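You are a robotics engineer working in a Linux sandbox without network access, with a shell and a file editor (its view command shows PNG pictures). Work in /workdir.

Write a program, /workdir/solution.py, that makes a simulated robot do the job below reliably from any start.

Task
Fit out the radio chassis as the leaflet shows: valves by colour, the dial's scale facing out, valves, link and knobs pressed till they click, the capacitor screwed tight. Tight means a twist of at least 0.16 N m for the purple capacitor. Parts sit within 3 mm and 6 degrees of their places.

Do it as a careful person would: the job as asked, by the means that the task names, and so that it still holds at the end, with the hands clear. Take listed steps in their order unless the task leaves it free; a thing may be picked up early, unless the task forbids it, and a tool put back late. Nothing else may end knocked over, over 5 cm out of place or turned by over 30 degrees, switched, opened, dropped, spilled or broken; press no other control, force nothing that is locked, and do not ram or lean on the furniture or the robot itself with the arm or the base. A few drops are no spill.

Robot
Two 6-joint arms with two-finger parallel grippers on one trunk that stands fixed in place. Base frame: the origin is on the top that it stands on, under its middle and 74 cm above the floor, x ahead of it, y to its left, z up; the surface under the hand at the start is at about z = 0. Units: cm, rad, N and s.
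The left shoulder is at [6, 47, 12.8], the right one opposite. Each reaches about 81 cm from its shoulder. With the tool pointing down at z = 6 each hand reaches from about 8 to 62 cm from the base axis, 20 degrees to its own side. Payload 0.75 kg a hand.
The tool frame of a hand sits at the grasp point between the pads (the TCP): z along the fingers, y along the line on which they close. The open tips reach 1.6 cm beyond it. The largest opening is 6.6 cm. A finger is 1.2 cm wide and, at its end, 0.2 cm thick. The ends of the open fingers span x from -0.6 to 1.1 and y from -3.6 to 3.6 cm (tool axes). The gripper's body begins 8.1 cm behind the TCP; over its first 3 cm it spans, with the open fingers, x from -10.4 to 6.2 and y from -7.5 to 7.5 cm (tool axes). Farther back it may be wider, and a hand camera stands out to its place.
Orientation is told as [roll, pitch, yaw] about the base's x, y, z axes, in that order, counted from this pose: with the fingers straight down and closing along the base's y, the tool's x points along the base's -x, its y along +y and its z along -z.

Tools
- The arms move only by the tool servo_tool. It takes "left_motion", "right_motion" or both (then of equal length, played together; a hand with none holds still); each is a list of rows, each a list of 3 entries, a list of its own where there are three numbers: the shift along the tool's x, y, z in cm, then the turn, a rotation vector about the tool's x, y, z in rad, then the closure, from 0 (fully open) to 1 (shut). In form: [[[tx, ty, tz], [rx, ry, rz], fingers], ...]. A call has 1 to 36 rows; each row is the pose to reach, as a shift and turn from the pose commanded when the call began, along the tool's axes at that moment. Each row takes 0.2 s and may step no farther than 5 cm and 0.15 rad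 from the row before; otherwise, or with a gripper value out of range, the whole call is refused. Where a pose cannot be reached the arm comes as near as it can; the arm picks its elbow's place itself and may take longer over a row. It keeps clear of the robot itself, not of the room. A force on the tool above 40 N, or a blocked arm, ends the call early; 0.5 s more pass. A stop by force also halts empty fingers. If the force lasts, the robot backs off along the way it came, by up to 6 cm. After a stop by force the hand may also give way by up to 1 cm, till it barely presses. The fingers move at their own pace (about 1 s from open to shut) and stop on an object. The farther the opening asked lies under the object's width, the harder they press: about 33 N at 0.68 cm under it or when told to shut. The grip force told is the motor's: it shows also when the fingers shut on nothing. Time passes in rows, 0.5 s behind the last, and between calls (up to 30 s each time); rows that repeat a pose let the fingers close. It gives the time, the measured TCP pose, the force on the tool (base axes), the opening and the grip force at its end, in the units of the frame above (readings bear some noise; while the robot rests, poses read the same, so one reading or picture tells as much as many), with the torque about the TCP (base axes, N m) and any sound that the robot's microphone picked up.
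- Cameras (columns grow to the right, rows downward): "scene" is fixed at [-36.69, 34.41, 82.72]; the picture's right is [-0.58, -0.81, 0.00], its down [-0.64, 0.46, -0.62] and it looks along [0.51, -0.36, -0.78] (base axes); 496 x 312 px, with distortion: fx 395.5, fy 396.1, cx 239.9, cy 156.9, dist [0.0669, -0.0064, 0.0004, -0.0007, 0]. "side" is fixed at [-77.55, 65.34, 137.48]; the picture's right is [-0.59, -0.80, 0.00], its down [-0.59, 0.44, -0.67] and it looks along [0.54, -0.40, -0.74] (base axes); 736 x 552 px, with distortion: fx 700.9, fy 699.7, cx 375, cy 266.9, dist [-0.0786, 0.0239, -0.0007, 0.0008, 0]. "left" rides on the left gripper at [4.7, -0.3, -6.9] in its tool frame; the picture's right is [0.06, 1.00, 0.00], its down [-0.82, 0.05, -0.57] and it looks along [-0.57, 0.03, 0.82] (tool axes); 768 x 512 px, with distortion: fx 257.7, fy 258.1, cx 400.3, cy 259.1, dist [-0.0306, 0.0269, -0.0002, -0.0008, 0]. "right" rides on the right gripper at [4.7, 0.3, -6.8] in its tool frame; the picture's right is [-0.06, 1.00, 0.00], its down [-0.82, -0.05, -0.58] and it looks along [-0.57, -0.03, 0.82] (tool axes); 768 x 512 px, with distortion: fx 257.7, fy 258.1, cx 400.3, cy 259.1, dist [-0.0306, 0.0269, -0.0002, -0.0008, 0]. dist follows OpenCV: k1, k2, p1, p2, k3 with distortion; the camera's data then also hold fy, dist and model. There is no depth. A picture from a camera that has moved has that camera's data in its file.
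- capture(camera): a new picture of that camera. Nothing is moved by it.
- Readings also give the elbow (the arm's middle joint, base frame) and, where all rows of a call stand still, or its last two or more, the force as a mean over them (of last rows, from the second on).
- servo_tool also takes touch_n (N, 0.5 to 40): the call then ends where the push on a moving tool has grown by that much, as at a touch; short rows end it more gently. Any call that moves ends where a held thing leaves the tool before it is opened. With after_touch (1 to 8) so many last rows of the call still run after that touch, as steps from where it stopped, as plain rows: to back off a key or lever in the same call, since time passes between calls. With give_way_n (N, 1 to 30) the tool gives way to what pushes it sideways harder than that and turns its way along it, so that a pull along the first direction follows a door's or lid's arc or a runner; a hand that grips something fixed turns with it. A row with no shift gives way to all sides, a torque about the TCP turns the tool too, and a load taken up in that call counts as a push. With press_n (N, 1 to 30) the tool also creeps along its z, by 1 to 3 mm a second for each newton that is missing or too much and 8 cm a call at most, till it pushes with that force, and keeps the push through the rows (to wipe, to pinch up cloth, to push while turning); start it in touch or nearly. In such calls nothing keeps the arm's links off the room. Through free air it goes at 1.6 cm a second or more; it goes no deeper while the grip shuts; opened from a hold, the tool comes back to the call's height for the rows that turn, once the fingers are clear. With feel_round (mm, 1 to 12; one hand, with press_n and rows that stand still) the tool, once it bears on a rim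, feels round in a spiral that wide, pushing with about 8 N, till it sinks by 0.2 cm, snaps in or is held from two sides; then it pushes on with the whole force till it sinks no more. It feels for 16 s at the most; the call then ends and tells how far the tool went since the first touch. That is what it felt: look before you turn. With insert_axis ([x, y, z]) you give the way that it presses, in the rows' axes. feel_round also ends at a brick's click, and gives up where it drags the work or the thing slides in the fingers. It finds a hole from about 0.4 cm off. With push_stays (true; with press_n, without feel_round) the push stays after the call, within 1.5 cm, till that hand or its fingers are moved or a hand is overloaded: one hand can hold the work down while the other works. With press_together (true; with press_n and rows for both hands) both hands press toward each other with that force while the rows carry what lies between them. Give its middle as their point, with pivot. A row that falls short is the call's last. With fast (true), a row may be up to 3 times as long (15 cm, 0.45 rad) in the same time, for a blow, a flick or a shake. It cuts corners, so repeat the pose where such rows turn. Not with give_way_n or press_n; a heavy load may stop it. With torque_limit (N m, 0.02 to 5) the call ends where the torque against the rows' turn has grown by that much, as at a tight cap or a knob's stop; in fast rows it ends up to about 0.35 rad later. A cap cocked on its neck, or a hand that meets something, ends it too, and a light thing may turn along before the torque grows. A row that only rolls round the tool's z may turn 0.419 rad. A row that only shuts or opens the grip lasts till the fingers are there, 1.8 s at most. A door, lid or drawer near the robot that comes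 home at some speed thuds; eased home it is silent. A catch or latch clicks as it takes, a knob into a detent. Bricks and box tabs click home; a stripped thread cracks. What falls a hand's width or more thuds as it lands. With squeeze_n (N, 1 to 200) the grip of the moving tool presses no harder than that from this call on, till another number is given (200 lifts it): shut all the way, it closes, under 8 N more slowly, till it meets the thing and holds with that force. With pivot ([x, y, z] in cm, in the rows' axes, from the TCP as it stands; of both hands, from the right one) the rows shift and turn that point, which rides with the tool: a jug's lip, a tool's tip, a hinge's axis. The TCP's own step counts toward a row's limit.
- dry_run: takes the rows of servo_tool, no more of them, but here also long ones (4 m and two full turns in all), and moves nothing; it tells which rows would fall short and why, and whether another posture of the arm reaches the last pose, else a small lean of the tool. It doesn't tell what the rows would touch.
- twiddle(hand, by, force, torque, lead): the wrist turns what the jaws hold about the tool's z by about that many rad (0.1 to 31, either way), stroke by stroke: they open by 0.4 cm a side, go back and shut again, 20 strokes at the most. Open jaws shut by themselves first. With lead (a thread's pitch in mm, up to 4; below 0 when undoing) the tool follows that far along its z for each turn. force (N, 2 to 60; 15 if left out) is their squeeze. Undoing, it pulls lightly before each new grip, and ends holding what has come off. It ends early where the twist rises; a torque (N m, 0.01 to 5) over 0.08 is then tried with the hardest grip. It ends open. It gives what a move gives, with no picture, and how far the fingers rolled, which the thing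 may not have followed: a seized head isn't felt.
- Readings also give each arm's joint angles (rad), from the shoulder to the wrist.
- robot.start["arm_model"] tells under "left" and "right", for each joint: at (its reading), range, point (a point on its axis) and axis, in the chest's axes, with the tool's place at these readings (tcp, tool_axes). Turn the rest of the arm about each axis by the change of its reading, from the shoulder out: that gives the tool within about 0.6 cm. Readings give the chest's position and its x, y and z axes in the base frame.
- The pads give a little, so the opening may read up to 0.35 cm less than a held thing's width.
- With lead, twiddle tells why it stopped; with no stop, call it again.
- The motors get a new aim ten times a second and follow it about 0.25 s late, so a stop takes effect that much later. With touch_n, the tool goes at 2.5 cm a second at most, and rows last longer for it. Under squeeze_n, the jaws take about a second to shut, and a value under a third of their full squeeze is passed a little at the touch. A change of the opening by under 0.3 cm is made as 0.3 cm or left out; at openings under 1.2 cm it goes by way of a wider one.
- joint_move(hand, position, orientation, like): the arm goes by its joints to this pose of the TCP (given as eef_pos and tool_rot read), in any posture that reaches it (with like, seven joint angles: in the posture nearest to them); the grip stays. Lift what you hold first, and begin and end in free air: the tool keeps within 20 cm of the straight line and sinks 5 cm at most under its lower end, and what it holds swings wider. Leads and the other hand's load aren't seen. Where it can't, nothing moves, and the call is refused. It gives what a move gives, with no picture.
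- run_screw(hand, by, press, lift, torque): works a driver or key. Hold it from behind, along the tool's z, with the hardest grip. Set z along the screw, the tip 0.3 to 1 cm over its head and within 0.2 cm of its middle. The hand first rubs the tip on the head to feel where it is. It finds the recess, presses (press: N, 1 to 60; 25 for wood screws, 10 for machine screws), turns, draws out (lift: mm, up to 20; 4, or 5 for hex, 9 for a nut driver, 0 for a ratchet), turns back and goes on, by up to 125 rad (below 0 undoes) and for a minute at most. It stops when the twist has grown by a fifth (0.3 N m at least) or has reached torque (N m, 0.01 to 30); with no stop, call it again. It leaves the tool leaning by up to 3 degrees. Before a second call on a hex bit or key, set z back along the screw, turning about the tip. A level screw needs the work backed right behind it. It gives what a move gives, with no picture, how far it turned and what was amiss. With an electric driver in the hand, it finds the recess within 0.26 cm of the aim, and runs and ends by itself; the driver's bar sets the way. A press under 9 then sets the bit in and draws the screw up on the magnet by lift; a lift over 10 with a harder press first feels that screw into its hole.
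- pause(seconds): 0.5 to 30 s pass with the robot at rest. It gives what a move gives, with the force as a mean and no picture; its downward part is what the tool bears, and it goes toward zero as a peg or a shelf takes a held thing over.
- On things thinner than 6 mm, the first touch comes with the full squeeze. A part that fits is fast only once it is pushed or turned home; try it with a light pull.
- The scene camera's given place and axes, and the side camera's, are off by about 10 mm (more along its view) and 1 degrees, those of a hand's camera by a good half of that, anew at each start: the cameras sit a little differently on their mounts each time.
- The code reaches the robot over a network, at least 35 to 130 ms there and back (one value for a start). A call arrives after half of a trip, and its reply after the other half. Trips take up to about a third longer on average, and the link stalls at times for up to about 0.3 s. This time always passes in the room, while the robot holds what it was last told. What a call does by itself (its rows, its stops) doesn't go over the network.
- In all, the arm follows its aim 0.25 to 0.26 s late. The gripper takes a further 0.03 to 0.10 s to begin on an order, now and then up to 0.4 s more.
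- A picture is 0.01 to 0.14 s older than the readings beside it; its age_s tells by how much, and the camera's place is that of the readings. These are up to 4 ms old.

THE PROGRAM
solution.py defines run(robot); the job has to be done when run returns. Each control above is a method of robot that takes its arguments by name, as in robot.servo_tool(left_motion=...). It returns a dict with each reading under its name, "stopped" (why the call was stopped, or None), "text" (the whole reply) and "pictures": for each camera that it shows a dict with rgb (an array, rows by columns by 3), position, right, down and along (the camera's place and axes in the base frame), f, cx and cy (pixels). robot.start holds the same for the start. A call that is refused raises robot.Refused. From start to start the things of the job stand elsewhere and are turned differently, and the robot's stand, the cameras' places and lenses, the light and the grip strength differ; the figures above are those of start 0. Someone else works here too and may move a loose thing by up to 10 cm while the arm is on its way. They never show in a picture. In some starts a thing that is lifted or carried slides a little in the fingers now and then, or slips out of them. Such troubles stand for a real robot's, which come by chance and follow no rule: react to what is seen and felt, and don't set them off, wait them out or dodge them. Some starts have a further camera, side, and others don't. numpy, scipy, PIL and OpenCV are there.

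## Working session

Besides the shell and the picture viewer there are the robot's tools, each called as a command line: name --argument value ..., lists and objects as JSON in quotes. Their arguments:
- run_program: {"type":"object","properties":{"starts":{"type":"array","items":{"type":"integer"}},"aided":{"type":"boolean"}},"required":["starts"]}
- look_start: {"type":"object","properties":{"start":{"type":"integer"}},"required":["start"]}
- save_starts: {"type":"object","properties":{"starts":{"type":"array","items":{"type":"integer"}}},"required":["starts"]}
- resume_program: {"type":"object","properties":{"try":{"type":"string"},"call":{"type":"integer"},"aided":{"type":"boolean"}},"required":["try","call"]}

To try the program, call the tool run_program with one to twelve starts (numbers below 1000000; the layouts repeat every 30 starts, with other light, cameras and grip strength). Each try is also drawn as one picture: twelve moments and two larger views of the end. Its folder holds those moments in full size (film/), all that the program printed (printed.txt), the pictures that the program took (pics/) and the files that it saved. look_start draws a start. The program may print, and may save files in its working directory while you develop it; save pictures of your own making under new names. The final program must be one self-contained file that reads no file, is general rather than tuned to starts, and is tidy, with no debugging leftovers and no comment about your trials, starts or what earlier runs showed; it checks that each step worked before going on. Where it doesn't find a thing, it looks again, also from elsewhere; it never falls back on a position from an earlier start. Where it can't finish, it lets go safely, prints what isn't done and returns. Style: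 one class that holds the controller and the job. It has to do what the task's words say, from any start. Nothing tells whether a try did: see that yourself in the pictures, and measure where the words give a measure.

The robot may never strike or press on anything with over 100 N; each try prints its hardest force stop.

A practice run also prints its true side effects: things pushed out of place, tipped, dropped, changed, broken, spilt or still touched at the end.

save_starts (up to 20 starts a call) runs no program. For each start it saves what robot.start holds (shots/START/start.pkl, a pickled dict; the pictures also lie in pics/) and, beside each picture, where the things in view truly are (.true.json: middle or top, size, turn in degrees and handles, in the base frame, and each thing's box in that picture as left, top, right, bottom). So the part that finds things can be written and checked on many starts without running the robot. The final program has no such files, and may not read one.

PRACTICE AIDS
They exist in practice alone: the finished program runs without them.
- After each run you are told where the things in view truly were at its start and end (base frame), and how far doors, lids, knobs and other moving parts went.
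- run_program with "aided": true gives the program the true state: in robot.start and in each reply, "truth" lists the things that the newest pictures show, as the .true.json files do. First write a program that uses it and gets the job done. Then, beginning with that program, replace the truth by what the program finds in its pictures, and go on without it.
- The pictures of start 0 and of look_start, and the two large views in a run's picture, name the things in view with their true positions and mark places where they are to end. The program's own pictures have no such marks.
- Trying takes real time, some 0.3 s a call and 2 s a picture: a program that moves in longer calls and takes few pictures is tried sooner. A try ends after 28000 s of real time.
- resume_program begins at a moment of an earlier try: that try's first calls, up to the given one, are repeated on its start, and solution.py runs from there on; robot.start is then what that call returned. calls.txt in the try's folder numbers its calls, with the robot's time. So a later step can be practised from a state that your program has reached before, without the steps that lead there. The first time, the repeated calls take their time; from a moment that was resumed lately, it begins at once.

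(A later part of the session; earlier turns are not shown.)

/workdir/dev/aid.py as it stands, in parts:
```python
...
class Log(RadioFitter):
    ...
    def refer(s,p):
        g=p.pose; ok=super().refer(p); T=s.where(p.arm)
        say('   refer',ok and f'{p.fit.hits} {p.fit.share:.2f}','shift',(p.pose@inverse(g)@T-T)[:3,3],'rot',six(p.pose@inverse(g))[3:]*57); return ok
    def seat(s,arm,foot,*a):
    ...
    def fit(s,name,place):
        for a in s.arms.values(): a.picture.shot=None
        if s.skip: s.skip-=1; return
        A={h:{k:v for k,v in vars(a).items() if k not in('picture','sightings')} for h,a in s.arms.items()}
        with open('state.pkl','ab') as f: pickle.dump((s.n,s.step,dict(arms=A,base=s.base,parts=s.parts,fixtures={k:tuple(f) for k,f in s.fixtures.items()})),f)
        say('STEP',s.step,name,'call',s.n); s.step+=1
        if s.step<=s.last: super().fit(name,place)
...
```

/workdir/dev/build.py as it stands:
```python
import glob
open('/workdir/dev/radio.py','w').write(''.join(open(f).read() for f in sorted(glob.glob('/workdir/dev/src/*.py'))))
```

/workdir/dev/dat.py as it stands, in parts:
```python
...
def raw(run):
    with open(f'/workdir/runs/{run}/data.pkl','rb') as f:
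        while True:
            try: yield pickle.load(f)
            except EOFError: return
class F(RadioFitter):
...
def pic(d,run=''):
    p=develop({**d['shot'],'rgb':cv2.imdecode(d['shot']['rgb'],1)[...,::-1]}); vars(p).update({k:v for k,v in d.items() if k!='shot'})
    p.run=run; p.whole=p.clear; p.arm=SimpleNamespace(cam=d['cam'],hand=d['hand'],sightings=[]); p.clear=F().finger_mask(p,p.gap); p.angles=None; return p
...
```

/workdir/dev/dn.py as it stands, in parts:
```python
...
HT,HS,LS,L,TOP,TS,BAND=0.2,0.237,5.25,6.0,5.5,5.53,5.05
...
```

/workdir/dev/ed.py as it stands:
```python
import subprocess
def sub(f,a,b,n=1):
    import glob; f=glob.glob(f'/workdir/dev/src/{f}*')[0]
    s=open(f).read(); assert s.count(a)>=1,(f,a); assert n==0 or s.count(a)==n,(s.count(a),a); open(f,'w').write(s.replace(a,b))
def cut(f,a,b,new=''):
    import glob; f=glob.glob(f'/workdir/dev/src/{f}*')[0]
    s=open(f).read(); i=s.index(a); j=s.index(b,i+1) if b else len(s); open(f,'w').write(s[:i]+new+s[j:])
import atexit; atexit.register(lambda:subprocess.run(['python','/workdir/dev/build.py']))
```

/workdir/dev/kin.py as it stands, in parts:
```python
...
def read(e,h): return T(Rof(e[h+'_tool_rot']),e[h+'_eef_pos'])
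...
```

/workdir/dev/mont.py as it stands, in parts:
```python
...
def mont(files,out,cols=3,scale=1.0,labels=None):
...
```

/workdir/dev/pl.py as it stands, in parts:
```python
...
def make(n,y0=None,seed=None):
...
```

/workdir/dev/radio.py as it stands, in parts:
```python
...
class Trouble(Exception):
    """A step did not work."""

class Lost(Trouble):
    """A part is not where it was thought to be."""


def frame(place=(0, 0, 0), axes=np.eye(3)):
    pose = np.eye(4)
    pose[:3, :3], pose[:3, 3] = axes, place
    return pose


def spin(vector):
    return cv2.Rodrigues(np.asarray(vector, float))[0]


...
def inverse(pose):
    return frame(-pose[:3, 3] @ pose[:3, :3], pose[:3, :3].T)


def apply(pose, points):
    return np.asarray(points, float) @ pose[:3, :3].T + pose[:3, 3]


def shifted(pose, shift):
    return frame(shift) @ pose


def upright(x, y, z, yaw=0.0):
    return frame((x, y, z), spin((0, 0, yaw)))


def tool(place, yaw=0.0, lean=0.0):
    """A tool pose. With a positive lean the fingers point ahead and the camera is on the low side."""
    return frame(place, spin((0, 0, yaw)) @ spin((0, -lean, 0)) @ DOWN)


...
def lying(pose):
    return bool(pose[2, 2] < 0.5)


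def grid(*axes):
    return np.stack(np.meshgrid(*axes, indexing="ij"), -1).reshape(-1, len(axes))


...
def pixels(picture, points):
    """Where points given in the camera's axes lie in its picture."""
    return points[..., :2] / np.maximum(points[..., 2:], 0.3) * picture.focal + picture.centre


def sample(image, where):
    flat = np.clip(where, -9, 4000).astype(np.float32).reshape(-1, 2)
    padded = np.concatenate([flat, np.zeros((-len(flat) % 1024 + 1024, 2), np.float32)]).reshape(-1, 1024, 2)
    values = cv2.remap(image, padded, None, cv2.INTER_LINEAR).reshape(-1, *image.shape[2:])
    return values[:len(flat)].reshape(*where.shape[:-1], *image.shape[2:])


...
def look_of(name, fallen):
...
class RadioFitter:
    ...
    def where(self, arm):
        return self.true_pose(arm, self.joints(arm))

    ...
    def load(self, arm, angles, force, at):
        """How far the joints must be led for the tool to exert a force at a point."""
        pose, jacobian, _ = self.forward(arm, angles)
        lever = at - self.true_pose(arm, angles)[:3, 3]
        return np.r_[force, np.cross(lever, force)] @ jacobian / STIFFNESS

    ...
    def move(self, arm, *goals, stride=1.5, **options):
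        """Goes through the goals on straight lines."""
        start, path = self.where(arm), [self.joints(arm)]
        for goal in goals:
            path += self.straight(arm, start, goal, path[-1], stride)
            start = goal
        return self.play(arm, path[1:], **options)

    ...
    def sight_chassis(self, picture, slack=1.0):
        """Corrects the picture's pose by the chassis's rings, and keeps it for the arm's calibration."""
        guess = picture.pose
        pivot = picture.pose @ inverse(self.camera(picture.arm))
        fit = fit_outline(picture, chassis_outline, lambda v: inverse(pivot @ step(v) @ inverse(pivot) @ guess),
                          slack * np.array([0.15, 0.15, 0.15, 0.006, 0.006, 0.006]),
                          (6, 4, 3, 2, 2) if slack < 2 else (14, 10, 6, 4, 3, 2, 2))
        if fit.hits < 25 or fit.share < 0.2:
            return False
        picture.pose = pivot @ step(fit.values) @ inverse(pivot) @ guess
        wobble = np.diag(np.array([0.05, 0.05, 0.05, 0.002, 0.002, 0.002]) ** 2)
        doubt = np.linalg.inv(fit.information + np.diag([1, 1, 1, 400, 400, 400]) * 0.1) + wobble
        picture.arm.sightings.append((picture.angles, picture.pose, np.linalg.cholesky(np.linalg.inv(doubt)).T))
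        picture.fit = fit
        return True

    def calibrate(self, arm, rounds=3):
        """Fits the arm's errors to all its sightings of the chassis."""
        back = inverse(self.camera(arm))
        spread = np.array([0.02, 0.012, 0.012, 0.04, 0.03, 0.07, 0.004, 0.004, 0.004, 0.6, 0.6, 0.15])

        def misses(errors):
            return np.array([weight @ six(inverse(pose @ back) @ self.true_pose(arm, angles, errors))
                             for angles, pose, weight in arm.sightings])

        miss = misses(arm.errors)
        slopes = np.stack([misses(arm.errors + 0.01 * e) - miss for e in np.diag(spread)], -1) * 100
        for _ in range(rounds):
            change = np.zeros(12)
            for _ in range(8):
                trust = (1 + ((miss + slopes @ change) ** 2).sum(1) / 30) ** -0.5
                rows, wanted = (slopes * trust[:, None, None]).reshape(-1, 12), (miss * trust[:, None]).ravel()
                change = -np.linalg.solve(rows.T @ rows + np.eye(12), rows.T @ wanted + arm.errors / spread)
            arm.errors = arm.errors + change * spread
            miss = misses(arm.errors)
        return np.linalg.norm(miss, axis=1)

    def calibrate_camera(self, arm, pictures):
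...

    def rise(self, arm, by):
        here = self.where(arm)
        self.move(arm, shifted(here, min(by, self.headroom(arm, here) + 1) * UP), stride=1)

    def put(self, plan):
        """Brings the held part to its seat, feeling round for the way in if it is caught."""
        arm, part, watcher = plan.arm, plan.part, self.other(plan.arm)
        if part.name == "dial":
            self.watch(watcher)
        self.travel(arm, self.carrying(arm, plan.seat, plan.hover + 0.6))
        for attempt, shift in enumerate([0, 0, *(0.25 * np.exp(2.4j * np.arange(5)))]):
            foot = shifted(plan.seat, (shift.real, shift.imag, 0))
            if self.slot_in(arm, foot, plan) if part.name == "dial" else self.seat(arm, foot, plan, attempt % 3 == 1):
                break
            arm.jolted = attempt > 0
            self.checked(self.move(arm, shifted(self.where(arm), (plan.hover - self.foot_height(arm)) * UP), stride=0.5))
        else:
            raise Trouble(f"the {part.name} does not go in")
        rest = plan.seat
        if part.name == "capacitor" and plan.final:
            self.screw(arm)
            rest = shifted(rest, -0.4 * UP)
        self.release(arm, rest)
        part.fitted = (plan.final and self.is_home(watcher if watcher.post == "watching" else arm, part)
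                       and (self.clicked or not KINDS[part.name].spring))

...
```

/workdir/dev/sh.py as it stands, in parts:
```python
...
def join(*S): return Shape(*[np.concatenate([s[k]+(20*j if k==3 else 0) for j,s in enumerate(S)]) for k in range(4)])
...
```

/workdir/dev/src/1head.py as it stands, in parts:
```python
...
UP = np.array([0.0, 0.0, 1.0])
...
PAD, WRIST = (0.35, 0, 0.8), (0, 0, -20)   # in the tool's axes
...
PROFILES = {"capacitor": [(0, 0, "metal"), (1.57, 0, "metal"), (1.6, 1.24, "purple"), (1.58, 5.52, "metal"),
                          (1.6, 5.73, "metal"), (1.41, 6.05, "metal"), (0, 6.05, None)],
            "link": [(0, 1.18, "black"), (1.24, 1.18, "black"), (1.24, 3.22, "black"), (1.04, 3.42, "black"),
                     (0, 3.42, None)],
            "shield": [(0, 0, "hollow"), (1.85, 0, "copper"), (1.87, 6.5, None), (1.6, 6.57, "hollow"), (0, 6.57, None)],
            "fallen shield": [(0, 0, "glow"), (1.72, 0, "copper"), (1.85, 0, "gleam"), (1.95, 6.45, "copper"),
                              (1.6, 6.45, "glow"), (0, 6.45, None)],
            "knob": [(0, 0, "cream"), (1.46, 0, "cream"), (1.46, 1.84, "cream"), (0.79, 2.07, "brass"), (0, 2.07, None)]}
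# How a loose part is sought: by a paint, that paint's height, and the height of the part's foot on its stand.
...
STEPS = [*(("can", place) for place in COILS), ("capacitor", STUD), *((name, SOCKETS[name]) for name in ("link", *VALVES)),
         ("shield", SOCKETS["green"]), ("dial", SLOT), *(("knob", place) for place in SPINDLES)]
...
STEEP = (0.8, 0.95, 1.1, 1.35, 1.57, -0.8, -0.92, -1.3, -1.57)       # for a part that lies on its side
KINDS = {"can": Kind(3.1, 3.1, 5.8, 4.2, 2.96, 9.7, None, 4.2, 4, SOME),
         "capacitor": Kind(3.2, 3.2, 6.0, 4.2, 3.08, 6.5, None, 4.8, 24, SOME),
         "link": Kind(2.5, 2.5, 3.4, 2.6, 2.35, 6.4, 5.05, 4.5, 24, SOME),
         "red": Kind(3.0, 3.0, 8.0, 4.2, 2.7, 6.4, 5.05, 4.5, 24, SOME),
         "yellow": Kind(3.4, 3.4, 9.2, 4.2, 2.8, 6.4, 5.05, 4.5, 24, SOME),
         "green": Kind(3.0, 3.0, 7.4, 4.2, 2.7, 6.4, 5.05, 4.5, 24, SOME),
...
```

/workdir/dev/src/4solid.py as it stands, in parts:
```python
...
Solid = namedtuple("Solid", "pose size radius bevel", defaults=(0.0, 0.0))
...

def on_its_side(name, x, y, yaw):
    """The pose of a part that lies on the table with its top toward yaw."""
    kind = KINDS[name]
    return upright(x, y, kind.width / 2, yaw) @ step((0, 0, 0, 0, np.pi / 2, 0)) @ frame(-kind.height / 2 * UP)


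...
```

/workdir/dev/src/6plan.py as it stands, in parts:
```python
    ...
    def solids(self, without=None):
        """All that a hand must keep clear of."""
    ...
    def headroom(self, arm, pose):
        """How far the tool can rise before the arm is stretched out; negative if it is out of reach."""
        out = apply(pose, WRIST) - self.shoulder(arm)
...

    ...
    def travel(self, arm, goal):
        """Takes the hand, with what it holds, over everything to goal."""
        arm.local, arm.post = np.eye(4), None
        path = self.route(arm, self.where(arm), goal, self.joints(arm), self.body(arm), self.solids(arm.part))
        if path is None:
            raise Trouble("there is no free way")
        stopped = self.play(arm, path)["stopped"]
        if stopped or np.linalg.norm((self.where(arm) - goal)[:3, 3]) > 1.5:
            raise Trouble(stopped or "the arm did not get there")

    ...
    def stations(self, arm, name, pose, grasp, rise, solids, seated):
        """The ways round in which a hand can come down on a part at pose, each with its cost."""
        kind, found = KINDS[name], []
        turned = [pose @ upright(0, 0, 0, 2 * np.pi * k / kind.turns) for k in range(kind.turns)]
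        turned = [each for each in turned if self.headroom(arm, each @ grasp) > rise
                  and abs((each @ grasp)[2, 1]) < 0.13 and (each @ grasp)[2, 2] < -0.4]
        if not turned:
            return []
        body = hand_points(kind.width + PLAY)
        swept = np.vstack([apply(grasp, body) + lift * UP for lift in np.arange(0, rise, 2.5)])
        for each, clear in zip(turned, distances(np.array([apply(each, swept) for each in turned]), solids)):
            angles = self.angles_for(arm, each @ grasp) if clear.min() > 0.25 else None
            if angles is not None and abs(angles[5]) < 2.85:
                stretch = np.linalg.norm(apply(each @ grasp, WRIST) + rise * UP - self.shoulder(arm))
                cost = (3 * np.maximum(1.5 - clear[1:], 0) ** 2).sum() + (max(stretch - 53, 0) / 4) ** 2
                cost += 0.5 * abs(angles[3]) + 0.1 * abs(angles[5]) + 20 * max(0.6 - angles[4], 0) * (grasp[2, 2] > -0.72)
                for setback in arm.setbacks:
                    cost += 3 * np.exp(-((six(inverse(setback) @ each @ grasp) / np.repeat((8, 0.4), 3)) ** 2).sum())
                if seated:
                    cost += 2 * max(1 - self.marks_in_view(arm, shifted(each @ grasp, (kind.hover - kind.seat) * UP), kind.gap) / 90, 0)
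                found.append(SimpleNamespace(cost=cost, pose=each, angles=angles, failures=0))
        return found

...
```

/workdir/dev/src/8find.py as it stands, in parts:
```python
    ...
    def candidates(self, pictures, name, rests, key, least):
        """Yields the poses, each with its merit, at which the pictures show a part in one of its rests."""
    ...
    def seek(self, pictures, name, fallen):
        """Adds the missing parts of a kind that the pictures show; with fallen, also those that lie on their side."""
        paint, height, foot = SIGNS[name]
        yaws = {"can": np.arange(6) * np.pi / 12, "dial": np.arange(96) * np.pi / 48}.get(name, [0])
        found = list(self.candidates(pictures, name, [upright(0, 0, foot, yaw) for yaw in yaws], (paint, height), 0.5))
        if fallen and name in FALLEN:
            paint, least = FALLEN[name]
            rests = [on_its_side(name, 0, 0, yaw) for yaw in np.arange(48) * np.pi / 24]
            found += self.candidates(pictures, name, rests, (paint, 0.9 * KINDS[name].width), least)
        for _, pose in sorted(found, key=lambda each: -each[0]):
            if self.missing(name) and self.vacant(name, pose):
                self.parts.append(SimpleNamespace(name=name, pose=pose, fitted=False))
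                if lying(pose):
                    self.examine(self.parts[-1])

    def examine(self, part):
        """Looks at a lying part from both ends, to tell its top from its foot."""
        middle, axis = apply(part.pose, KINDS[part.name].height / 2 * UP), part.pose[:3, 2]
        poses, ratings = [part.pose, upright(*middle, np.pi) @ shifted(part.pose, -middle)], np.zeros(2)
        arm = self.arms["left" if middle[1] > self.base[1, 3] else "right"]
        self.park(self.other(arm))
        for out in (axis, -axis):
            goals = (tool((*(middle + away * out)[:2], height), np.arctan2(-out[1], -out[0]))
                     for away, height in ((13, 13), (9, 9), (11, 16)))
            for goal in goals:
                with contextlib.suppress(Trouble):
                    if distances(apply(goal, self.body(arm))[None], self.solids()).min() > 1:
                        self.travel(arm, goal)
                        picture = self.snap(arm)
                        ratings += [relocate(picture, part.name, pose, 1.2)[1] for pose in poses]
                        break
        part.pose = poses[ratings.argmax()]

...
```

View /workdir/v/lv.png

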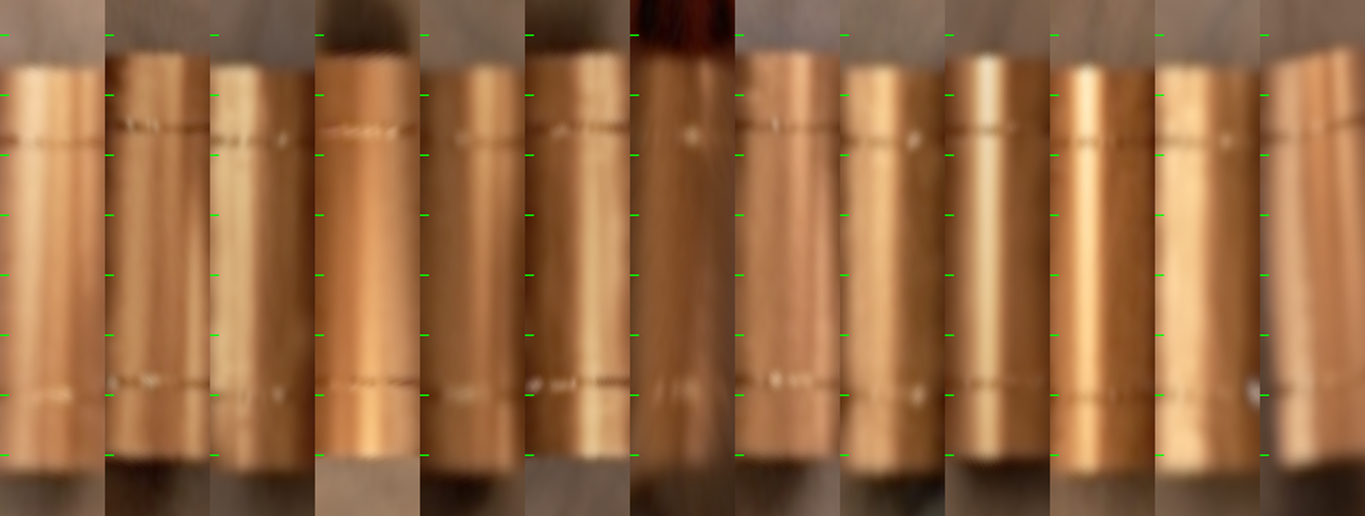

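```bash
cd /workdir/dev; cat > le6.py <<'EOF'
from dat import *
import multiprocessing as mp
V={'copper':[(0,0,"glow"),(1.65,0,"copper"),(1.87,0,"gleam"),(1.87,6.6,"copper"),(1.65,6.6,"glow"),(0,6.6,None)],
   'none':[(0,0,"glow"),(1.65,0,None),(1.87,0,"gleam"),(1.87,6.6,None),(1.65,6.6,"glow"),(0,6.6,None)],
   'plain':[(0,0,"glow"),(1.85,0,"gleam"),(1.85,6.65,"glow"),(0,6.65,None)]}
def one(a):
    run,v=a; PROFILES['fallen shield']=V[v]; look_of.cache_clear(); name='shield'
    D=[d for d in raw(run) if d['tag']=='survey' and d['hand']=='left' and d['n']>50][:4]; E=D[-1]; P=[pic(d) for d in D]
    pose=next((p for n,p in pickle.load(open(f'/workdir/runs/{run}/laid.pkl','rb')) if n==name),None)
    if pose is None: return ''
    s=F(); s.base=E['base']; s.fixtures={k:Solid(*x) for k,x in E['fixtures'].items()}; s.arms={1:1,-1:-1}; s.shoulder=lambda a:apply(s.base,(6,47*a,12.8))
    s.parts=[SimpleNamespace(name=n,pose=p,fitted=f) for n,p,f in E['parts'] if not np.allclose(p,pose)]; mid=apply(pose,3.3*UP)
    c=sorted(s.candidates(P,name,[on_its_side(name,0,0,y) for y in np.arange(24)*np.pi/24],('gleam',3.4),0.3),key=lambda e:-e[0])
    return f'{v} {run} '+' '.join(f"{m:.2f}@{np.linalg.norm((apply(q,3.3*UP)-mid)[:2]):.1f}" for m,q in c[:4])
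if __name__=='__main__':
    runs=sorted(r.split('/')[-1] for g in ('022','024') for r in glob.glob(f'/workdir/runs/{g}*'))
    with mp.Pool(2) as pool:
        for l in pool.imap(one,[(r,v) for v in V for r in runs]): print(l)
EOF
OMP_NUM_THREADS=1 OPENBLAS_NUM_THREADS=1 timeout 500 python le6.py
cat > ly2.py <<'EOF'
from pl import *
for n,name,x,y,yaw,step in ((10,'can',1.9,-19.5,83,1),(3,'shield',-16,22.3,97,9),(3,'shield',-16,22.3,-83,9)):
    s=make(n); place=STEPS[step][1]
    for nm,pl in STEPS[:step]:
        q=next(p for p in s.parts if p.name==nm and not p.fitted); q.pose=upright(*pl,KINDS[nm].seat); q.fitted=True
    part=next(p for p in s.parts if p.name==name and not p.fitted); part.pose=on_its_side(name,x,y,np.radians(yaw)); k=KINDS[name]
    for arm in s.arms.values():
        for hold in (k.hold,k.height/2,k.height-k.hold):
            ok=[lean for lean in (*STEEP,1.8,2.05,2.3,-1.8,-2.05,-2.25) if s.stations(arm,name,part.pose,tool((0,0,hold),0,lean)@inverse(frame(PAD)),5,s.solids(part),False)]
            print(n,name,arm.hand,hold,ok)
EOF
python ly2.py
```

```text
copper 022_start0 0.89@0.5 0.46@1.4
copper 022_start1 0.65@0.4
copper 022_start13 0.56@1.0 0.39@3.2 0.38@25.7
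copper 022_start2 0.81@0.1
copper 022_start4 0.72@0.6
copper 022_start9 0.61@0.8 0.45@36.1
copper 024_start10 0.54@0.6 0.47@37.8

copper 024_start12 0.88@0.3 0.44@1.3 0.41@1.9
copper 024_start3 0.64@0.4
copper 024_start5 0.70@0.1
copper 024_start6 0.64@0.2 0.45@1.5
copper 024_start7 0.51@0.1 0.48@25.9 0.45@1.6
copper 024_start8 0.62@0.6 0.41@17.6 0.39@21.8
none 022_start0 1.00@0.5 0.51@1.4 0.44@1.8
none 022_start1 0.76@0.4
none 022_start13 0.69@0.9 0.45@3.2
none 022_start2 0.92@0.1
none 022_start4 0.81@0.6
none 022_start9 0.68@0.8 0.53@36.1
none 024_start10 0.71@0.6 0.47@37.8

none 024_start12 1.00@0.3 0.49@1.3 0.46@1.9 0.44@0.7
none 024_start3 0.72@0.4
none 024_start5 0.77@0.1
none 024_start6 0.64@0.2 0.49@1.5 0.41@35.2
none 024_start7 0.56@0.1 0.50@1.6 0.48@25.9
none 024_start8 0.74@0.6 0.45@17.6
plain 022_start0 1.00@0.5 0.50@1.4 0.49@1.4
plain 022_start1 0.81@0.4
plain 022_start13 0.69@0.9 0.48@0.8
plain 022_start2 0.92@0.1
plain 022_start4 0.84@0.6 0.67@0.6 0.43@1.0
plain 022_start9 0.67@0.7 0.42@36.1
plain 024_start10 0.72@0.7 0.46@37.7

plain 024_start12 1.01@0.4 0.50@1.1 0.47@1.4 0.38@2.1
plain 024_start3 0.73@0.5
plain 024_start5 0.79@0.2 0.43@31.8
plain 024_start6 0.64@0.2 0.50@1.5 0.46@1.5
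plain 024_start7 0.59@0.4 0.51@1.6 0.45@25.9
plain 024_start8 0.73@0.6 0.46@17.5 0.39@21.4
10 can right 4.2 []
10 can right 2.9 []
10 can right 1.5999999999999996 []
10 can left 4.2 []
10 can left 2.9 []
10 can left 1.5999999999999996 []
3 shield right 4.7 []
3 shield right 3.3 []
3 shield right 1.8999999999999995 []
3 shield left 4.7 []
3 shield left 3.3 [-1.8, -2.05, -2.25]
3 shield left 1.8999999999999995 [-1.8, -2.05]
3 shield right 4.7 []
3 shield right 3.3 []
3 shield right 1.8999999999999995 []
3 shield left 4.7 [1.1, 1.35, 1.57, 1.8]
3 shield left 3.3 [0.95, 1.1, 1.35, 1.57]
3 shield left 1.8999999999999995 [0.95, 1.1, 1.35]
```

```bash
cd /workdir/dev; python - <<'EOF'
from ed import *
cut('1head','            "fallen shield"','            "knob": [','''            "fallen shield": [(0, 0, "glow"), (1.85, 0, "gleam"), (1.85, 6.65, "glow"), (0, 6.65, None)],
''')
cut('1head','class Lost',None,'')
for f in ('6plan','8find','9job'): sub(f,'Lost(','Trouble(',0)
sub('4solid','''def on_its_side(''','''def end_for_end(name, pose):
    return pose @ frame(KINDS[name].height * UP, spin((np.pi, 0, 0)))


def on_its_side(''')
sub('6plan','''        turned = [each for each in turned if self.headroom''','''        if name == "shield" and lying(pose):        # its ends are alike
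            turned += [end_for_end(name, each) for each in turned]
        turned = [each for each in turned if self.headroom''')
sub('8find','if lying(pose):\n','if lying(pose) and name != "shield":\n')
sub('8find','[part.pose, upright(*middle, np.pi) @ shifted(part.pose, -middle)]','[part.pose, end_for_end(part.name, part.pose)]')
sub('8find','''        """Looks at a lying part from both ends, to tell its top from its foot."""''','''        """Looks at a lying part from both ends, where there is room, to tell its top from its foot."""''')
cut('9job','    def rise(','    def put(','''    def rise(self, arm, by):
        """Lifts the hand straight up, or as much of the way as the arm allows."""
        here = self.where(arm)
        for share in (1, 0.7, 0.4):
            with contextlib.suppress(Trouble):
                self.move(arm, shifted(here, share * min(by, self.headroom(arm, here) + 1) * UP), stride=1)
                return

''')
sub('7see','        picture.fit = fit\n','')
sub('7see','        return np.linalg.norm(miss, axis=1)\n','')
sub('7see','def calibrate(self, arm, rounds=3):','def calibrate(self, arm):')
sub('7see','for _ in range(rounds):','for _ in range(3):')
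EOF
python - <<'EOF'
s=open('/workdir/dev/aid.py').read()
s=s.replace("say('   refer',ok and f'{p.fit.hits} {p.fit.share:.2f}',","p.fit=ok; say('   refer',ok,")
open('/workdir/dev/aid.py','w').write(s)
EOF
cat > lf.py <<'EOF'
from dat import *
ims=[]
for run in sys.argv[1].split(','):
    D=list(raw(run)); L=D[-1]['fixtures']['leaflet'][0]@frame((-.5,0,0)); best=None
    X=apply(L,grid(np.arange(30,0,-.05),np.arange(21,-21,-.05),[0])[:,::-1]).reshape(600,840,3); acc=np.zeros((600,840,3)); w=np.zeros((600,840,1))+1e-12
    for d in D[::2]:
        p=pic(d); q=apply(inverse(p.pose),X); u=pixels(p,q); e=p.pose[:3,3]-X; r=np.linalg.norm(e,axis=2)
        k=(sample(p.clear,u)*(q[...,2]>3)*(sample(p.logs,u).mean(2)>-1.2)*np.maximum(-e@L[:3,0]/r,0)/r*20)[...,None]**1.0
        if d['holding'] or d['tag']!='survey': continue
        m=k>w; acc=np.where(m,sample(p.rgb,u),acc); w=np.maximum(w,k)
    ims.append(np.clip(acc,0,255).astype(np.uint8)[...,::-1])
mont(ims,'/workdir/v/lv.png',2,.9)
EOF
python lf.py 025_start0,025_start3,025_start7,025_start13; ls ../start0/pics ../v | head -60
```

```text
../start0/pics:
000_left.json
000_left.png
000_right.json
000_right.png
000_scene.json
000_scene.png
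000_side.json
000_side.png

../v:
a.png
b.png
lv.pngTraceback (most recent call last):
  File "<stdin>", line 4, in <module>
  File "/workdir/dev/ed.py", line 7, in cut
    s=open(f).read(); i=s.index(a); j=s.index(b,i+1) if b else len(s); open(f,'w').write(s[:i]+new+s[j:])
                        ~~~~~~~^^^
ValueError: substring not found
```

View /workdir/v/lv.png

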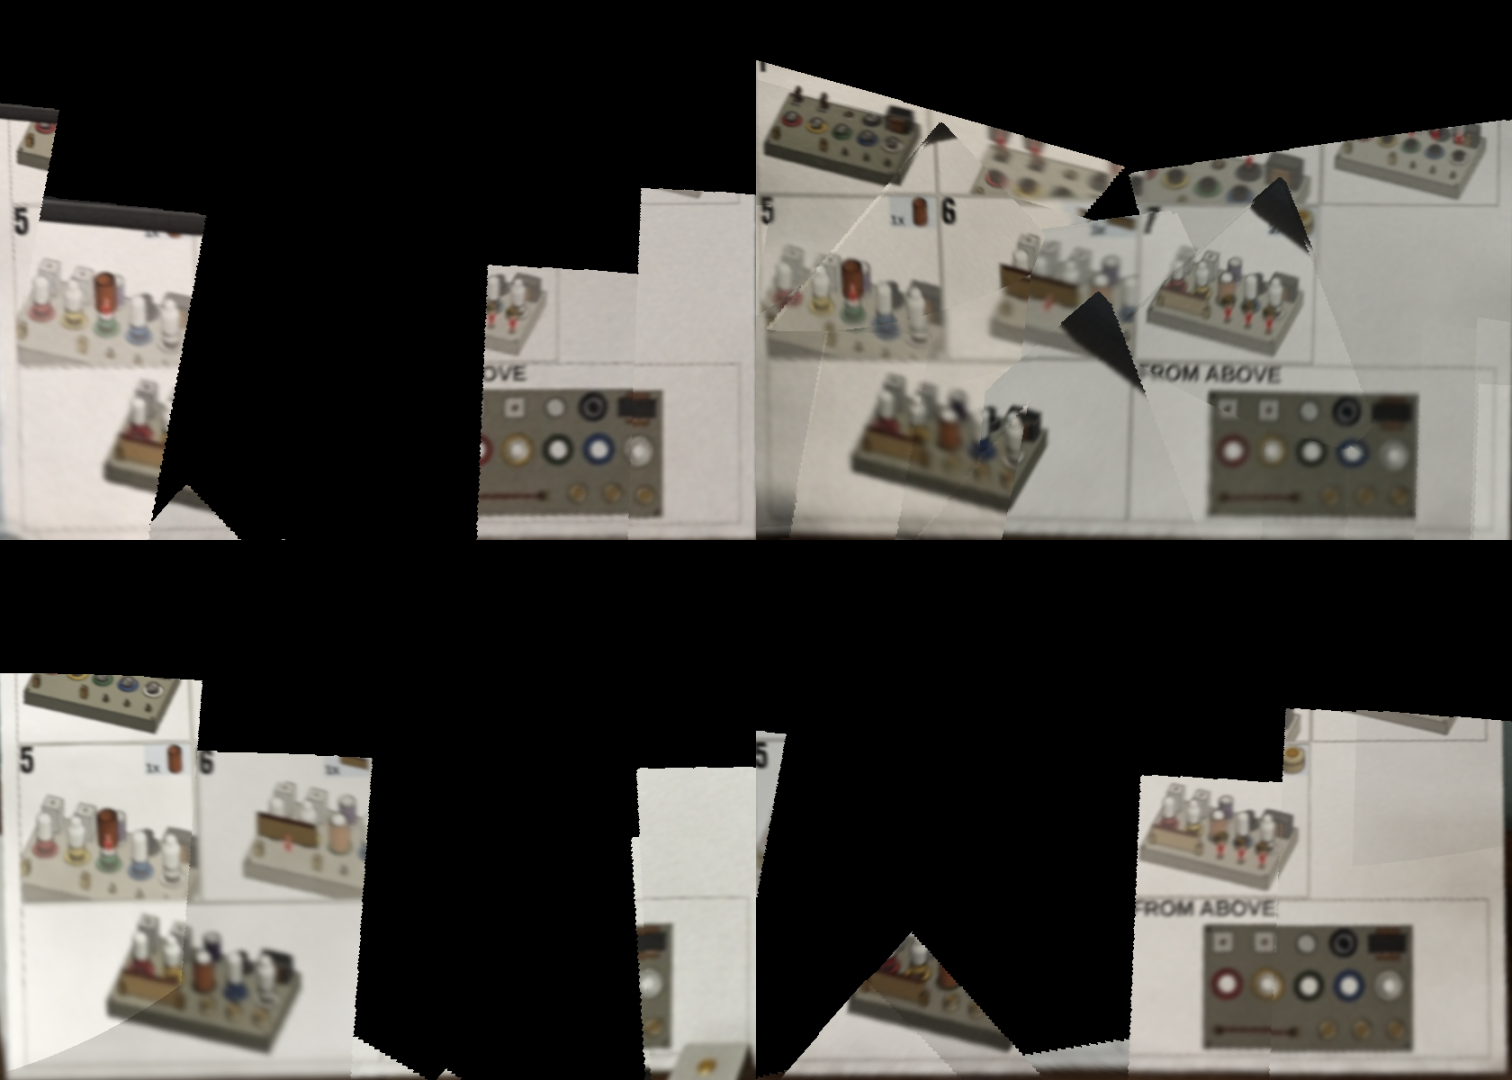

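```bash
cd /workdir; ls; ls dev dev/src; wc -l dev/src/*.py solution.py; diff solution.py /tmp/solution_023.py && echo same; cat dev/ed.py
```

```text
dev
pics
runs
shots
solution.py
start0
v
dev:
__pycache__
a1.py
a2.py
a3.py
a4.py
a5.py
a6.py
a7.py
aid.py
ba0.py
ba1.py
ba2.py
ba3.pkl
ba3.py
bad.pkl
build.py
c59.py
ca.py
cam.py
cl.py
close.pkl
col.py
col2.py
core.py
dat.py
de.py
dn.py
dn2.py
dn3.py
ds.py
ds2.py
ds3.py
ds4.py
ds5.py
dset.py
dv.py
e2.py
ed.py
elev.py
fi.py
fi2.py
fr.py
fr2.py
g.npy
h.py
hm.py
kin.py
knock.py
lay.py
le.py
le2.py
le3.py
le4.py
le5.py
le6.py
lf.py
lk.py
lo.py
lo2.py
lo3.py
lo4.py
lu.py
lv.py
lv2.py
ly.py
ly2.py
mont.py
ord.py
pl.py
pr.py
radio.py
rd.py
rec.py
rf.py
rp.py
rv.py
se.py
sh.py
sk.py
sk2.py
solution_log.py
src
st.py
sta.py
t1.py
t2.py
t3.py
t4.py
t5.py
t6.py
t7.py
t8.py
t9.py
vf.py
views.pkl
vis.py
vw.py
wv.py
wv2.py
x1.py
x2.py
x3.py

dev/src:
1head.py
2geo.py
3vis.py
3w_look.py
4solid.py
5arm.py
6plan.py
7see.py
8find.py
9job.py
    88 dev/src/1head.py
    59 dev/src/2geo.py
   124 dev/src/3vis.py
   178 dev/src/3w_look.py
    81 dev/src/4solid.py
   203 dev/src/5arm.py
   196 dev/src/6plan.py
   142 dev/src/7see.py
   169 dev/src/8find.py
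   239 dev/src/9job.py
  1453 solution.py
  2932 total
same
import subprocess
def sub(f,a,b,n=1):
    import glob; f=glob.glob(f'/workdir/dev/src/{f}*')[0]
    s=open(f).read(); assert s.count(a)>=1,(f,a); assert n==0 or s.count(a)==n,(s.count(a),a); open(f,'w').write(s.replace(a,b))
def cut(f,a,b,new=''):
    import glob; f=glob.glob(f'/workdir/dev/src/{f}*')[0]
    s=open(f).read(); i=s.index(a); j=s.index(b,i+1) if b else len(s); open(f,'w').write(s[:i]+new+s[j:])
import atexit; atexit.register(lambda:subprocess.run(['python','/workdir/dev/build.py']))
```

```bash
cd /workdir/dev; cat src/1head.py src/2geo.py src/4solid.py
```

```text
"""Fits out a radio chassis with two light arms and their hand cameras.

Lengths are in cm. Unless told otherwise, poses are 4x4 matrices in the chassis's frame: the
origin is on the table under its middle, x points to its back, y to its left and z up. A part's
own origin is the middle of its foot.
"""
import contextlib
import functools
import itertools
import re
from collections import namedtuple
from types import SimpleNamespace

import cv2
import numpy as np
from scipy.spatial.transform import Rotation

UP = np.array([0.0, 0.0, 1.0])
DOWN = np.diag([-1.0, 1.0, -1.0])          # the tool's axes with the fingers straight down
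JOINTS = [0, 1, 3, 4, 5, 6]                # the readings that belong to real joints
STIFFNESS = np.array([70, 260, 265, 45, 115, 10]) * 100.0    # of the joints, N cm / rad
OPEN = 6.6
PLAY = 1.4                                 # how much wider than a part the fingers open for it
PAD, WRIST = (0.35, 0, 0.8), (0, 0, -20)   # in the tool's axes
REACH = 59.3                               # from shoulder to wrist, a little short of a straight arm
LUMA = np.array([0.299, 0.587, 0.114])
# A finger's outline as its camera sees it (tool axes, y counted from the pad).
FINGER = np.array([[2.02, 2.89, -4.44], [0.91, 0.02, 1.65], [-0.09, -0.02, 1.55], [-3.5, 0.93, -7.51]])

DECK, ROUNDING = 4.2, 0.27                 # the deck's height, and the radius of its edges
SOCKETS = {"red": (0.4, 12.4), "yellow": (0.4, 6.2), "green": (0.4, 0.0), "blue": (0.4, -6.2),
           "white": (0.4, -12.4), "link": (6.8, -5.4)}
COILS = [(6.8, 13.0), (6.8, 6.6)]
STUD = (6.8, 0.4)
SPINDLES = [(-6.2, -3.0), (-6.2, -8.2), (-6.2, -13.4)]
SLOT = (-6.68, 8.0)
FREE_SPOTS = [(-3.3, -3.1), (-3.3, -9.3), (-3.3, 3.1)]       # on the deck, for passing a part to the other hand
VALVES = ("yellow", "green", "red", "white", "blue")        # in the order that leaves a hand the most room
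# Colour steps are differences of log RGB, so that neither light nor colour cast changes them.
RING_STEPS = {"red": (-0.33, -0.95, -0.87), "yellow": (0.0, -0.17, -1.0), "green": (-0.82, -0.44, -0.73),
              "blue": (-0.96, -0.51, 0.15), "white": (0.4, 0.43, 0.55), "link": (-1.2, -1.2, -1.1)}
# Paints are log RGB too, counted from the table's wood. Shiny ones show only where they face up.
PAINTS = {"metal": (0.55, 0.85, 1.08), "brass": (0.25, 0.22, -0.3), "cream": (0.8, 1.03, 1.2),
          "purple": (-0.25, -0.15, 0.75), "black": (-1.2, -1.05, -0.9), "copper": (-0.5, -1.2, -1.6),
          "hollow": (-1.9, -2.0, -1.9), "anode": (-0.58, -0.46, -0.28), "mica": (0.3, 0.55, 0.78),
          "scale": (0.75, 0.92, 0.85), "back": (-1.15, -1.2, -1.25), "strip": (0.4, -0.35, -0.25),
          "inside": (-1.15, -0.9, -0.65), "gleam": (0.1, -0.1, -0.42), "glow": (-1.0, -1.75, -1.8),
          "paper": (0.85, 1.1, 1.3), "red": (0.15, -0.78, -0.87), "yellow": (0.3, 0.3, -0.55),
          "green": (-0.7, 0.0, -0.33), "blue": (-0.85, -0.27, 0.45), "white": (0.25, 0.5, 0.7)}
SHINY = ("metal", "brass", "cream")
WOOD = np.array([4.51, 4.22, 3.91])
PROFILES = {"capacitor": [(0, 0, "metal"), (1.57, 0, "metal"), (1.6, 1.24, "purple"), (1.58, 5.52, "metal"),
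                          (1.6, 5.73, "metal"), (1.41, 6.05, "metal"), (0, 6.05, None)],
            "link": [(0, 1.18, "black"), (1.24, 1.18, "black"), (1.24, 3.22, "black"), (1.04, 3.42, "black"),
                     (0, 3.42, None)],
            "shield": [(0, 0, "hollow"), (1.85, 0, "copper"), (1.87, 6.5, None), (1.6, 6.57, "hollow"), (0, 6.57, None)],
            "fallen shield": [(0, 0, "glow"), (1.85, 0, "gleam"), (1.85, 6.65, "glow"), (0, 6.65, None)],
            "knob": [(0, 0, "cream"), (1.46, 0, "cream"), (1.46, 1.84, "cream"), (0.79, 2.07, "brass"), (0, 2.07, None)]}
# How a loose part is sought: by a paint, that paint's height, and the height of the part's foot on its stand.
SIGNS = {"dial": ("strip", 6.1, 0.6), "can": ("metal", 5.8, 0), "capacitor": ("purple", 3.5, 0), "knob": ("cream", 2, 0),
         "shield": ("hollow", 6, 0), "link": ("black", 2.5, 0.9),
         **{name: (name, 2.8, 0.9) for name in ("red", "yellow", "green", "blue", "white")}}
# Parts that can be told when they have fallen over: by which paint, and from what merit on.
FALLEN = {"can": ("metal", 0.9), "capacitor": ("purple", 0.9), "knob": ("cream", 0.75), "shield": ("gleam", 0.5)}
STEPS = [*(("can", place) for place in COILS), ("capacitor", STUD), *((name, SOCKETS[name]) for name in ("link", *VALVES)),
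         ("shield", SOCKETS["green"]), ("dial", SLOT), *(("knob", place) for place in SPINDLES)]
SEEN, FAINT = 0.27, 0.19                   # the least rating of a part in plain view, and of one where it is expected
LEANING = np.array([[0.891, 0, 0.454, 0], [0, 1, 0, 0], [-0.454, 0, 0.891, 0], [0, 0, 0, 1]])      # the leaflet's face

# hold: where the pads take the part, above its foot; gap: the opening when it is held there;
# hover, spring and seat: the foot's height over its place, where its catch begins, and when home;
# turns: in how many ways round it may be taken and set.
Kind = namedtuple("Kind", "width length height hold gap hover spring seat turns leans")
SOME, MUCH = (0, 0.15, -0.15, 0.28, -0.28, 0.38, 0.46, -0.42), (0, -0.15, 0.2, -0.3, 0.4, -0.45, 0.55, -0.6, 0.65, 0.75)
STEEP = (0.8, 0.95, 1.1, 1.35, 1.57, -0.8, -0.92, -1.3, -1.57)       # for a part that lies on its side
KINDS = {"can": Kind(3.1, 3.1, 5.8, 4.2, 2.96, 9.7, None, 4.2, 4, SOME),
         "capacitor": Kind(3.2, 3.2, 6.0, 4.2, 3.08, 6.5, None, 4.8, 24, SOME),
         "link": Kind(2.5, 2.5, 3.4, 2.6, 2.35, 6.4, 5.05, 4.5, 24, SOME),
         "red": Kind(3.0, 3.0, 8.0, 4.2, 2.7, 6.4, 5.05, 4.5, 24, SOME),
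         "yellow": Kind(3.4, 3.4, 9.2, 4.2, 2.8, 6.4, 5.05, 4.5, 24, SOME),
         "green": Kind(3.0, 3.0, 7.4, 4.2, 2.7, 6.4, 5.05, 4.5, 24, SOME),
         "blue": Kind(3.0, 3.0, 8.8, 4.2, 2.7, 6.4, 5.05, 4.5, 24, SOME),
         "white": Kind(3.4, 3.4, 9.9, 4.2, 2.8, 6.4, 5.05, 4.5, 24, SOME),
         "shield": Kind(3.8, 3.8, 6.6, 4.7, 3.69, 12.5, None, 4.4, 24, SOME),
         "dial": Kind(0.4, 12.0, 5.5, 4.1, 0.27, 8.6, None, 4.2, 1, MUCH),
         "knob": Kind(2.9, 2.9, 2.0, 1.35, 2.7, 6.4, 5.2, 4.7, 24, MUCH)}


class Trouble(Exception):
    """A step did not work."""


class Lost(Trouble):
    """A part is not where it was thought to be."""


def frame(place=(0, 0, 0), axes=np.eye(3)):
    pose = np.eye(4)
    pose[:3, :3], pose[:3, 3] = axes, place
    return pose


def spin(vector):
    return cv2.Rodrigues(np.asarray(vector, float))[0]


def step(six):
    return frame(six[:3], spin(six[3:]))


def six(pose):
    return np.r_[pose[:3, 3], Rotation.from_matrix(pose[:3, :3]).as_rotvec()]


def inverse(pose):
    return frame(-pose[:3, 3] @ pose[:3, :3], pose[:3, :3].T)


def apply(pose, points):
    return np.asarray(points, float) @ pose[:3, :3].T + pose[:3, 3]


def shifted(pose, shift):
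    return frame(shift) @ pose


def upright(x, y, z, yaw=0.0):
    return frame((x, y, z), spin((0, 0, yaw)))


def tool(place, yaw=0.0, lean=0.0):
    """A tool pose. With a positive lean the fingers point ahead and the camera is on the low side."""
    return frame(place, spin((0, 0, yaw)) @ spin((0, -lean, 0)) @ DOWN)


def heading(pose):
    return np.arctan2(-pose[0, 1], pose[1, 1])


def lying(pose):
    return bool(pose[2, 2] < 0.5)


def grid(*axes):
    return np.stack(np.meshgrid(*axes, indexing="ij"), -1).reshape(-1, len(axes))


# A block with its foot at pose; its upright edges are rounded by radius, and all edges by bevel.
Solid = namedtuple("Solid", "pose size radius bevel", defaults=(0.0, 0.0))


def block(x, y, size):
    return Solid(upright(x, y, 0), size)


def post(x, y, width, height):
    return Solid(upright(x, y, 0), (width, width, height), width / 2)


def part_solid(name, pose):
    kind = KINDS[name]
    return Solid(pose, (kind.width, kind.length, kind.height), kind.width / 2 * (kind.turns > 4), 1.45 * (name in VALVES))


def on_its_side(name, x, y, yaw):
    """The pose of a part that lies on the table with its top toward yaw."""
    kind = KINDS[name]
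    return upright(x, y, kind.width / 2, yaw) @ step((0, 0, 0, 0, np.pi / 2, 0)) @ frame(-kind.height / 2 * UP)


def chassis_solids():
    return [block(0, 0, (19, 32, DECK + 0.2)), block(6.8, -12, (4.6, 6.4, 9.2)), post(*STUD, 1.2, 5.8),
            *(post(*place, 3.2, 5.65) for place in SOCKETS.values()), *(post(*place, 2.4, 9.0) for place in COILS),
            *(post(*place, 1.2, 5.8) for place in SPINDLES),
            *(block(SLOT[0], SLOT[1] + end, (1.3, 1.4, 7.0)) for end in (-5.9, 5.9))]


def distances(points, solids):
    """For each set of points (sets, points, 3), its least distance to each solid; negative inside."""
    least = np.full((len(points), len(solids)), 9.0)
    low, high = points.min(1), points.max(1)
    for k, (pose, size, radius, bevel) in enumerate(solids):
        middle, half = apply(pose, size[2] / 2 * UP), np.array(size) / 2
        span = abs(pose[:3, :3]) @ half + 2.5
        near = ((low < middle + span) & (high > middle - span)).all(1)
        out = abs((points[near] - middle) @ pose[:3, :3]) - half + (radius, radius, bevel)
        plan = np.hypot(*np.maximum(out[..., :2], 0).T).T + np.minimum(out[..., :2].max(-1), 0) - radius + bevel
        gaps = np.hypot(np.maximum(plan, 0), np.maximum(out[..., 2], 0)) + np.minimum(np.maximum(plan, out[..., 2]), 0)
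        least[near, k] = gaps.min(1) - bevel
    return least


def hand_points(gap):
    """Points on the gripper's surface, in the tool's axes."""
    points = []
    for back, side in itertools.product((0, 0.7, 1.5, 2.4, 3.4, 4.5, 5.7, 7, 8.3), (1, -1)):
        outer = gap / 2 + min(0.25 + 0.42 * back, 2.8)
        across = np.linspace(-0.2 - 0.36 * back, 0.95 + 0.22 * back, 3)
        points += [(x, side * y, 1.6 - back) for x in across for y in (outer, gap / 2)]
    around = np.arange(8) * np.pi / 4
    return np.vstack([points, grid((-2.4, 0, 2.4), np.linspace(-7.5, 7.5, 9), (-8.1,)),
                      grid(np.linspace(-10.4, -4, 4), (-2.5, 0, 2.5), (-8.1,)), grid((-10.4,), (-2.5, 2.5), (-11,)),
                      *(grid((x,), (-2.1, 0, 2.1), (z,)) for x, z in ((4.7, -6.9), (6.4, -5.7), (7.7, -7.6))),
                      *(np.c_[4.5 * np.cos(around), 4.5 * np.sin(around), np.full(8, z)] for z in (-13, -18, -23))])


def part_points(name):
    """Points on a part's surface, in its own axes."""
    kind = KINDS[name]
    if kind.turns > 4:
        plan = circle((0, 0, 0), kind.width / 2, 8)[:, :3]
    else:
        plan = grid((-kind.width / 2, kind.width / 2), np.linspace(-0.5, 0.5, 2 + int(kind.length / 1.6)) * kind.length, [0])
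    return np.vstack([plan + share * kind.height * UP for share in (0, 0.5, 1)])


def attitude(pose, shoulder):
    """A tool pose as its place, its fingers' tilt, and its yaw from the line that leads out from the shoulder."""
    tilt = np.cross(-UP, pose[:3, 2]) / np.sinc(np.arccos(np.clip(-pose[2, 2], -1, 1)) / np.pi)
    ahead, out = (spin(-tilt) @ pose[:3, :3] @ DOWN)[:, 0], pose[:3, 3] - shoulder
    return np.r_[pose[:3, 3], tilt[:2], np.angle(complex(*ahead[:2]) / complex(*out[:2]))]


def from_attitude(values, shoulder):
    yaw = values[5] + np.arctan2(values[1] - shoulder[1], values[0] - shoulder[0])
    return frame(values[:3], spin((*values[3:5], 0)) @ spin((0, 0, yaw)) @ DOWN)
```

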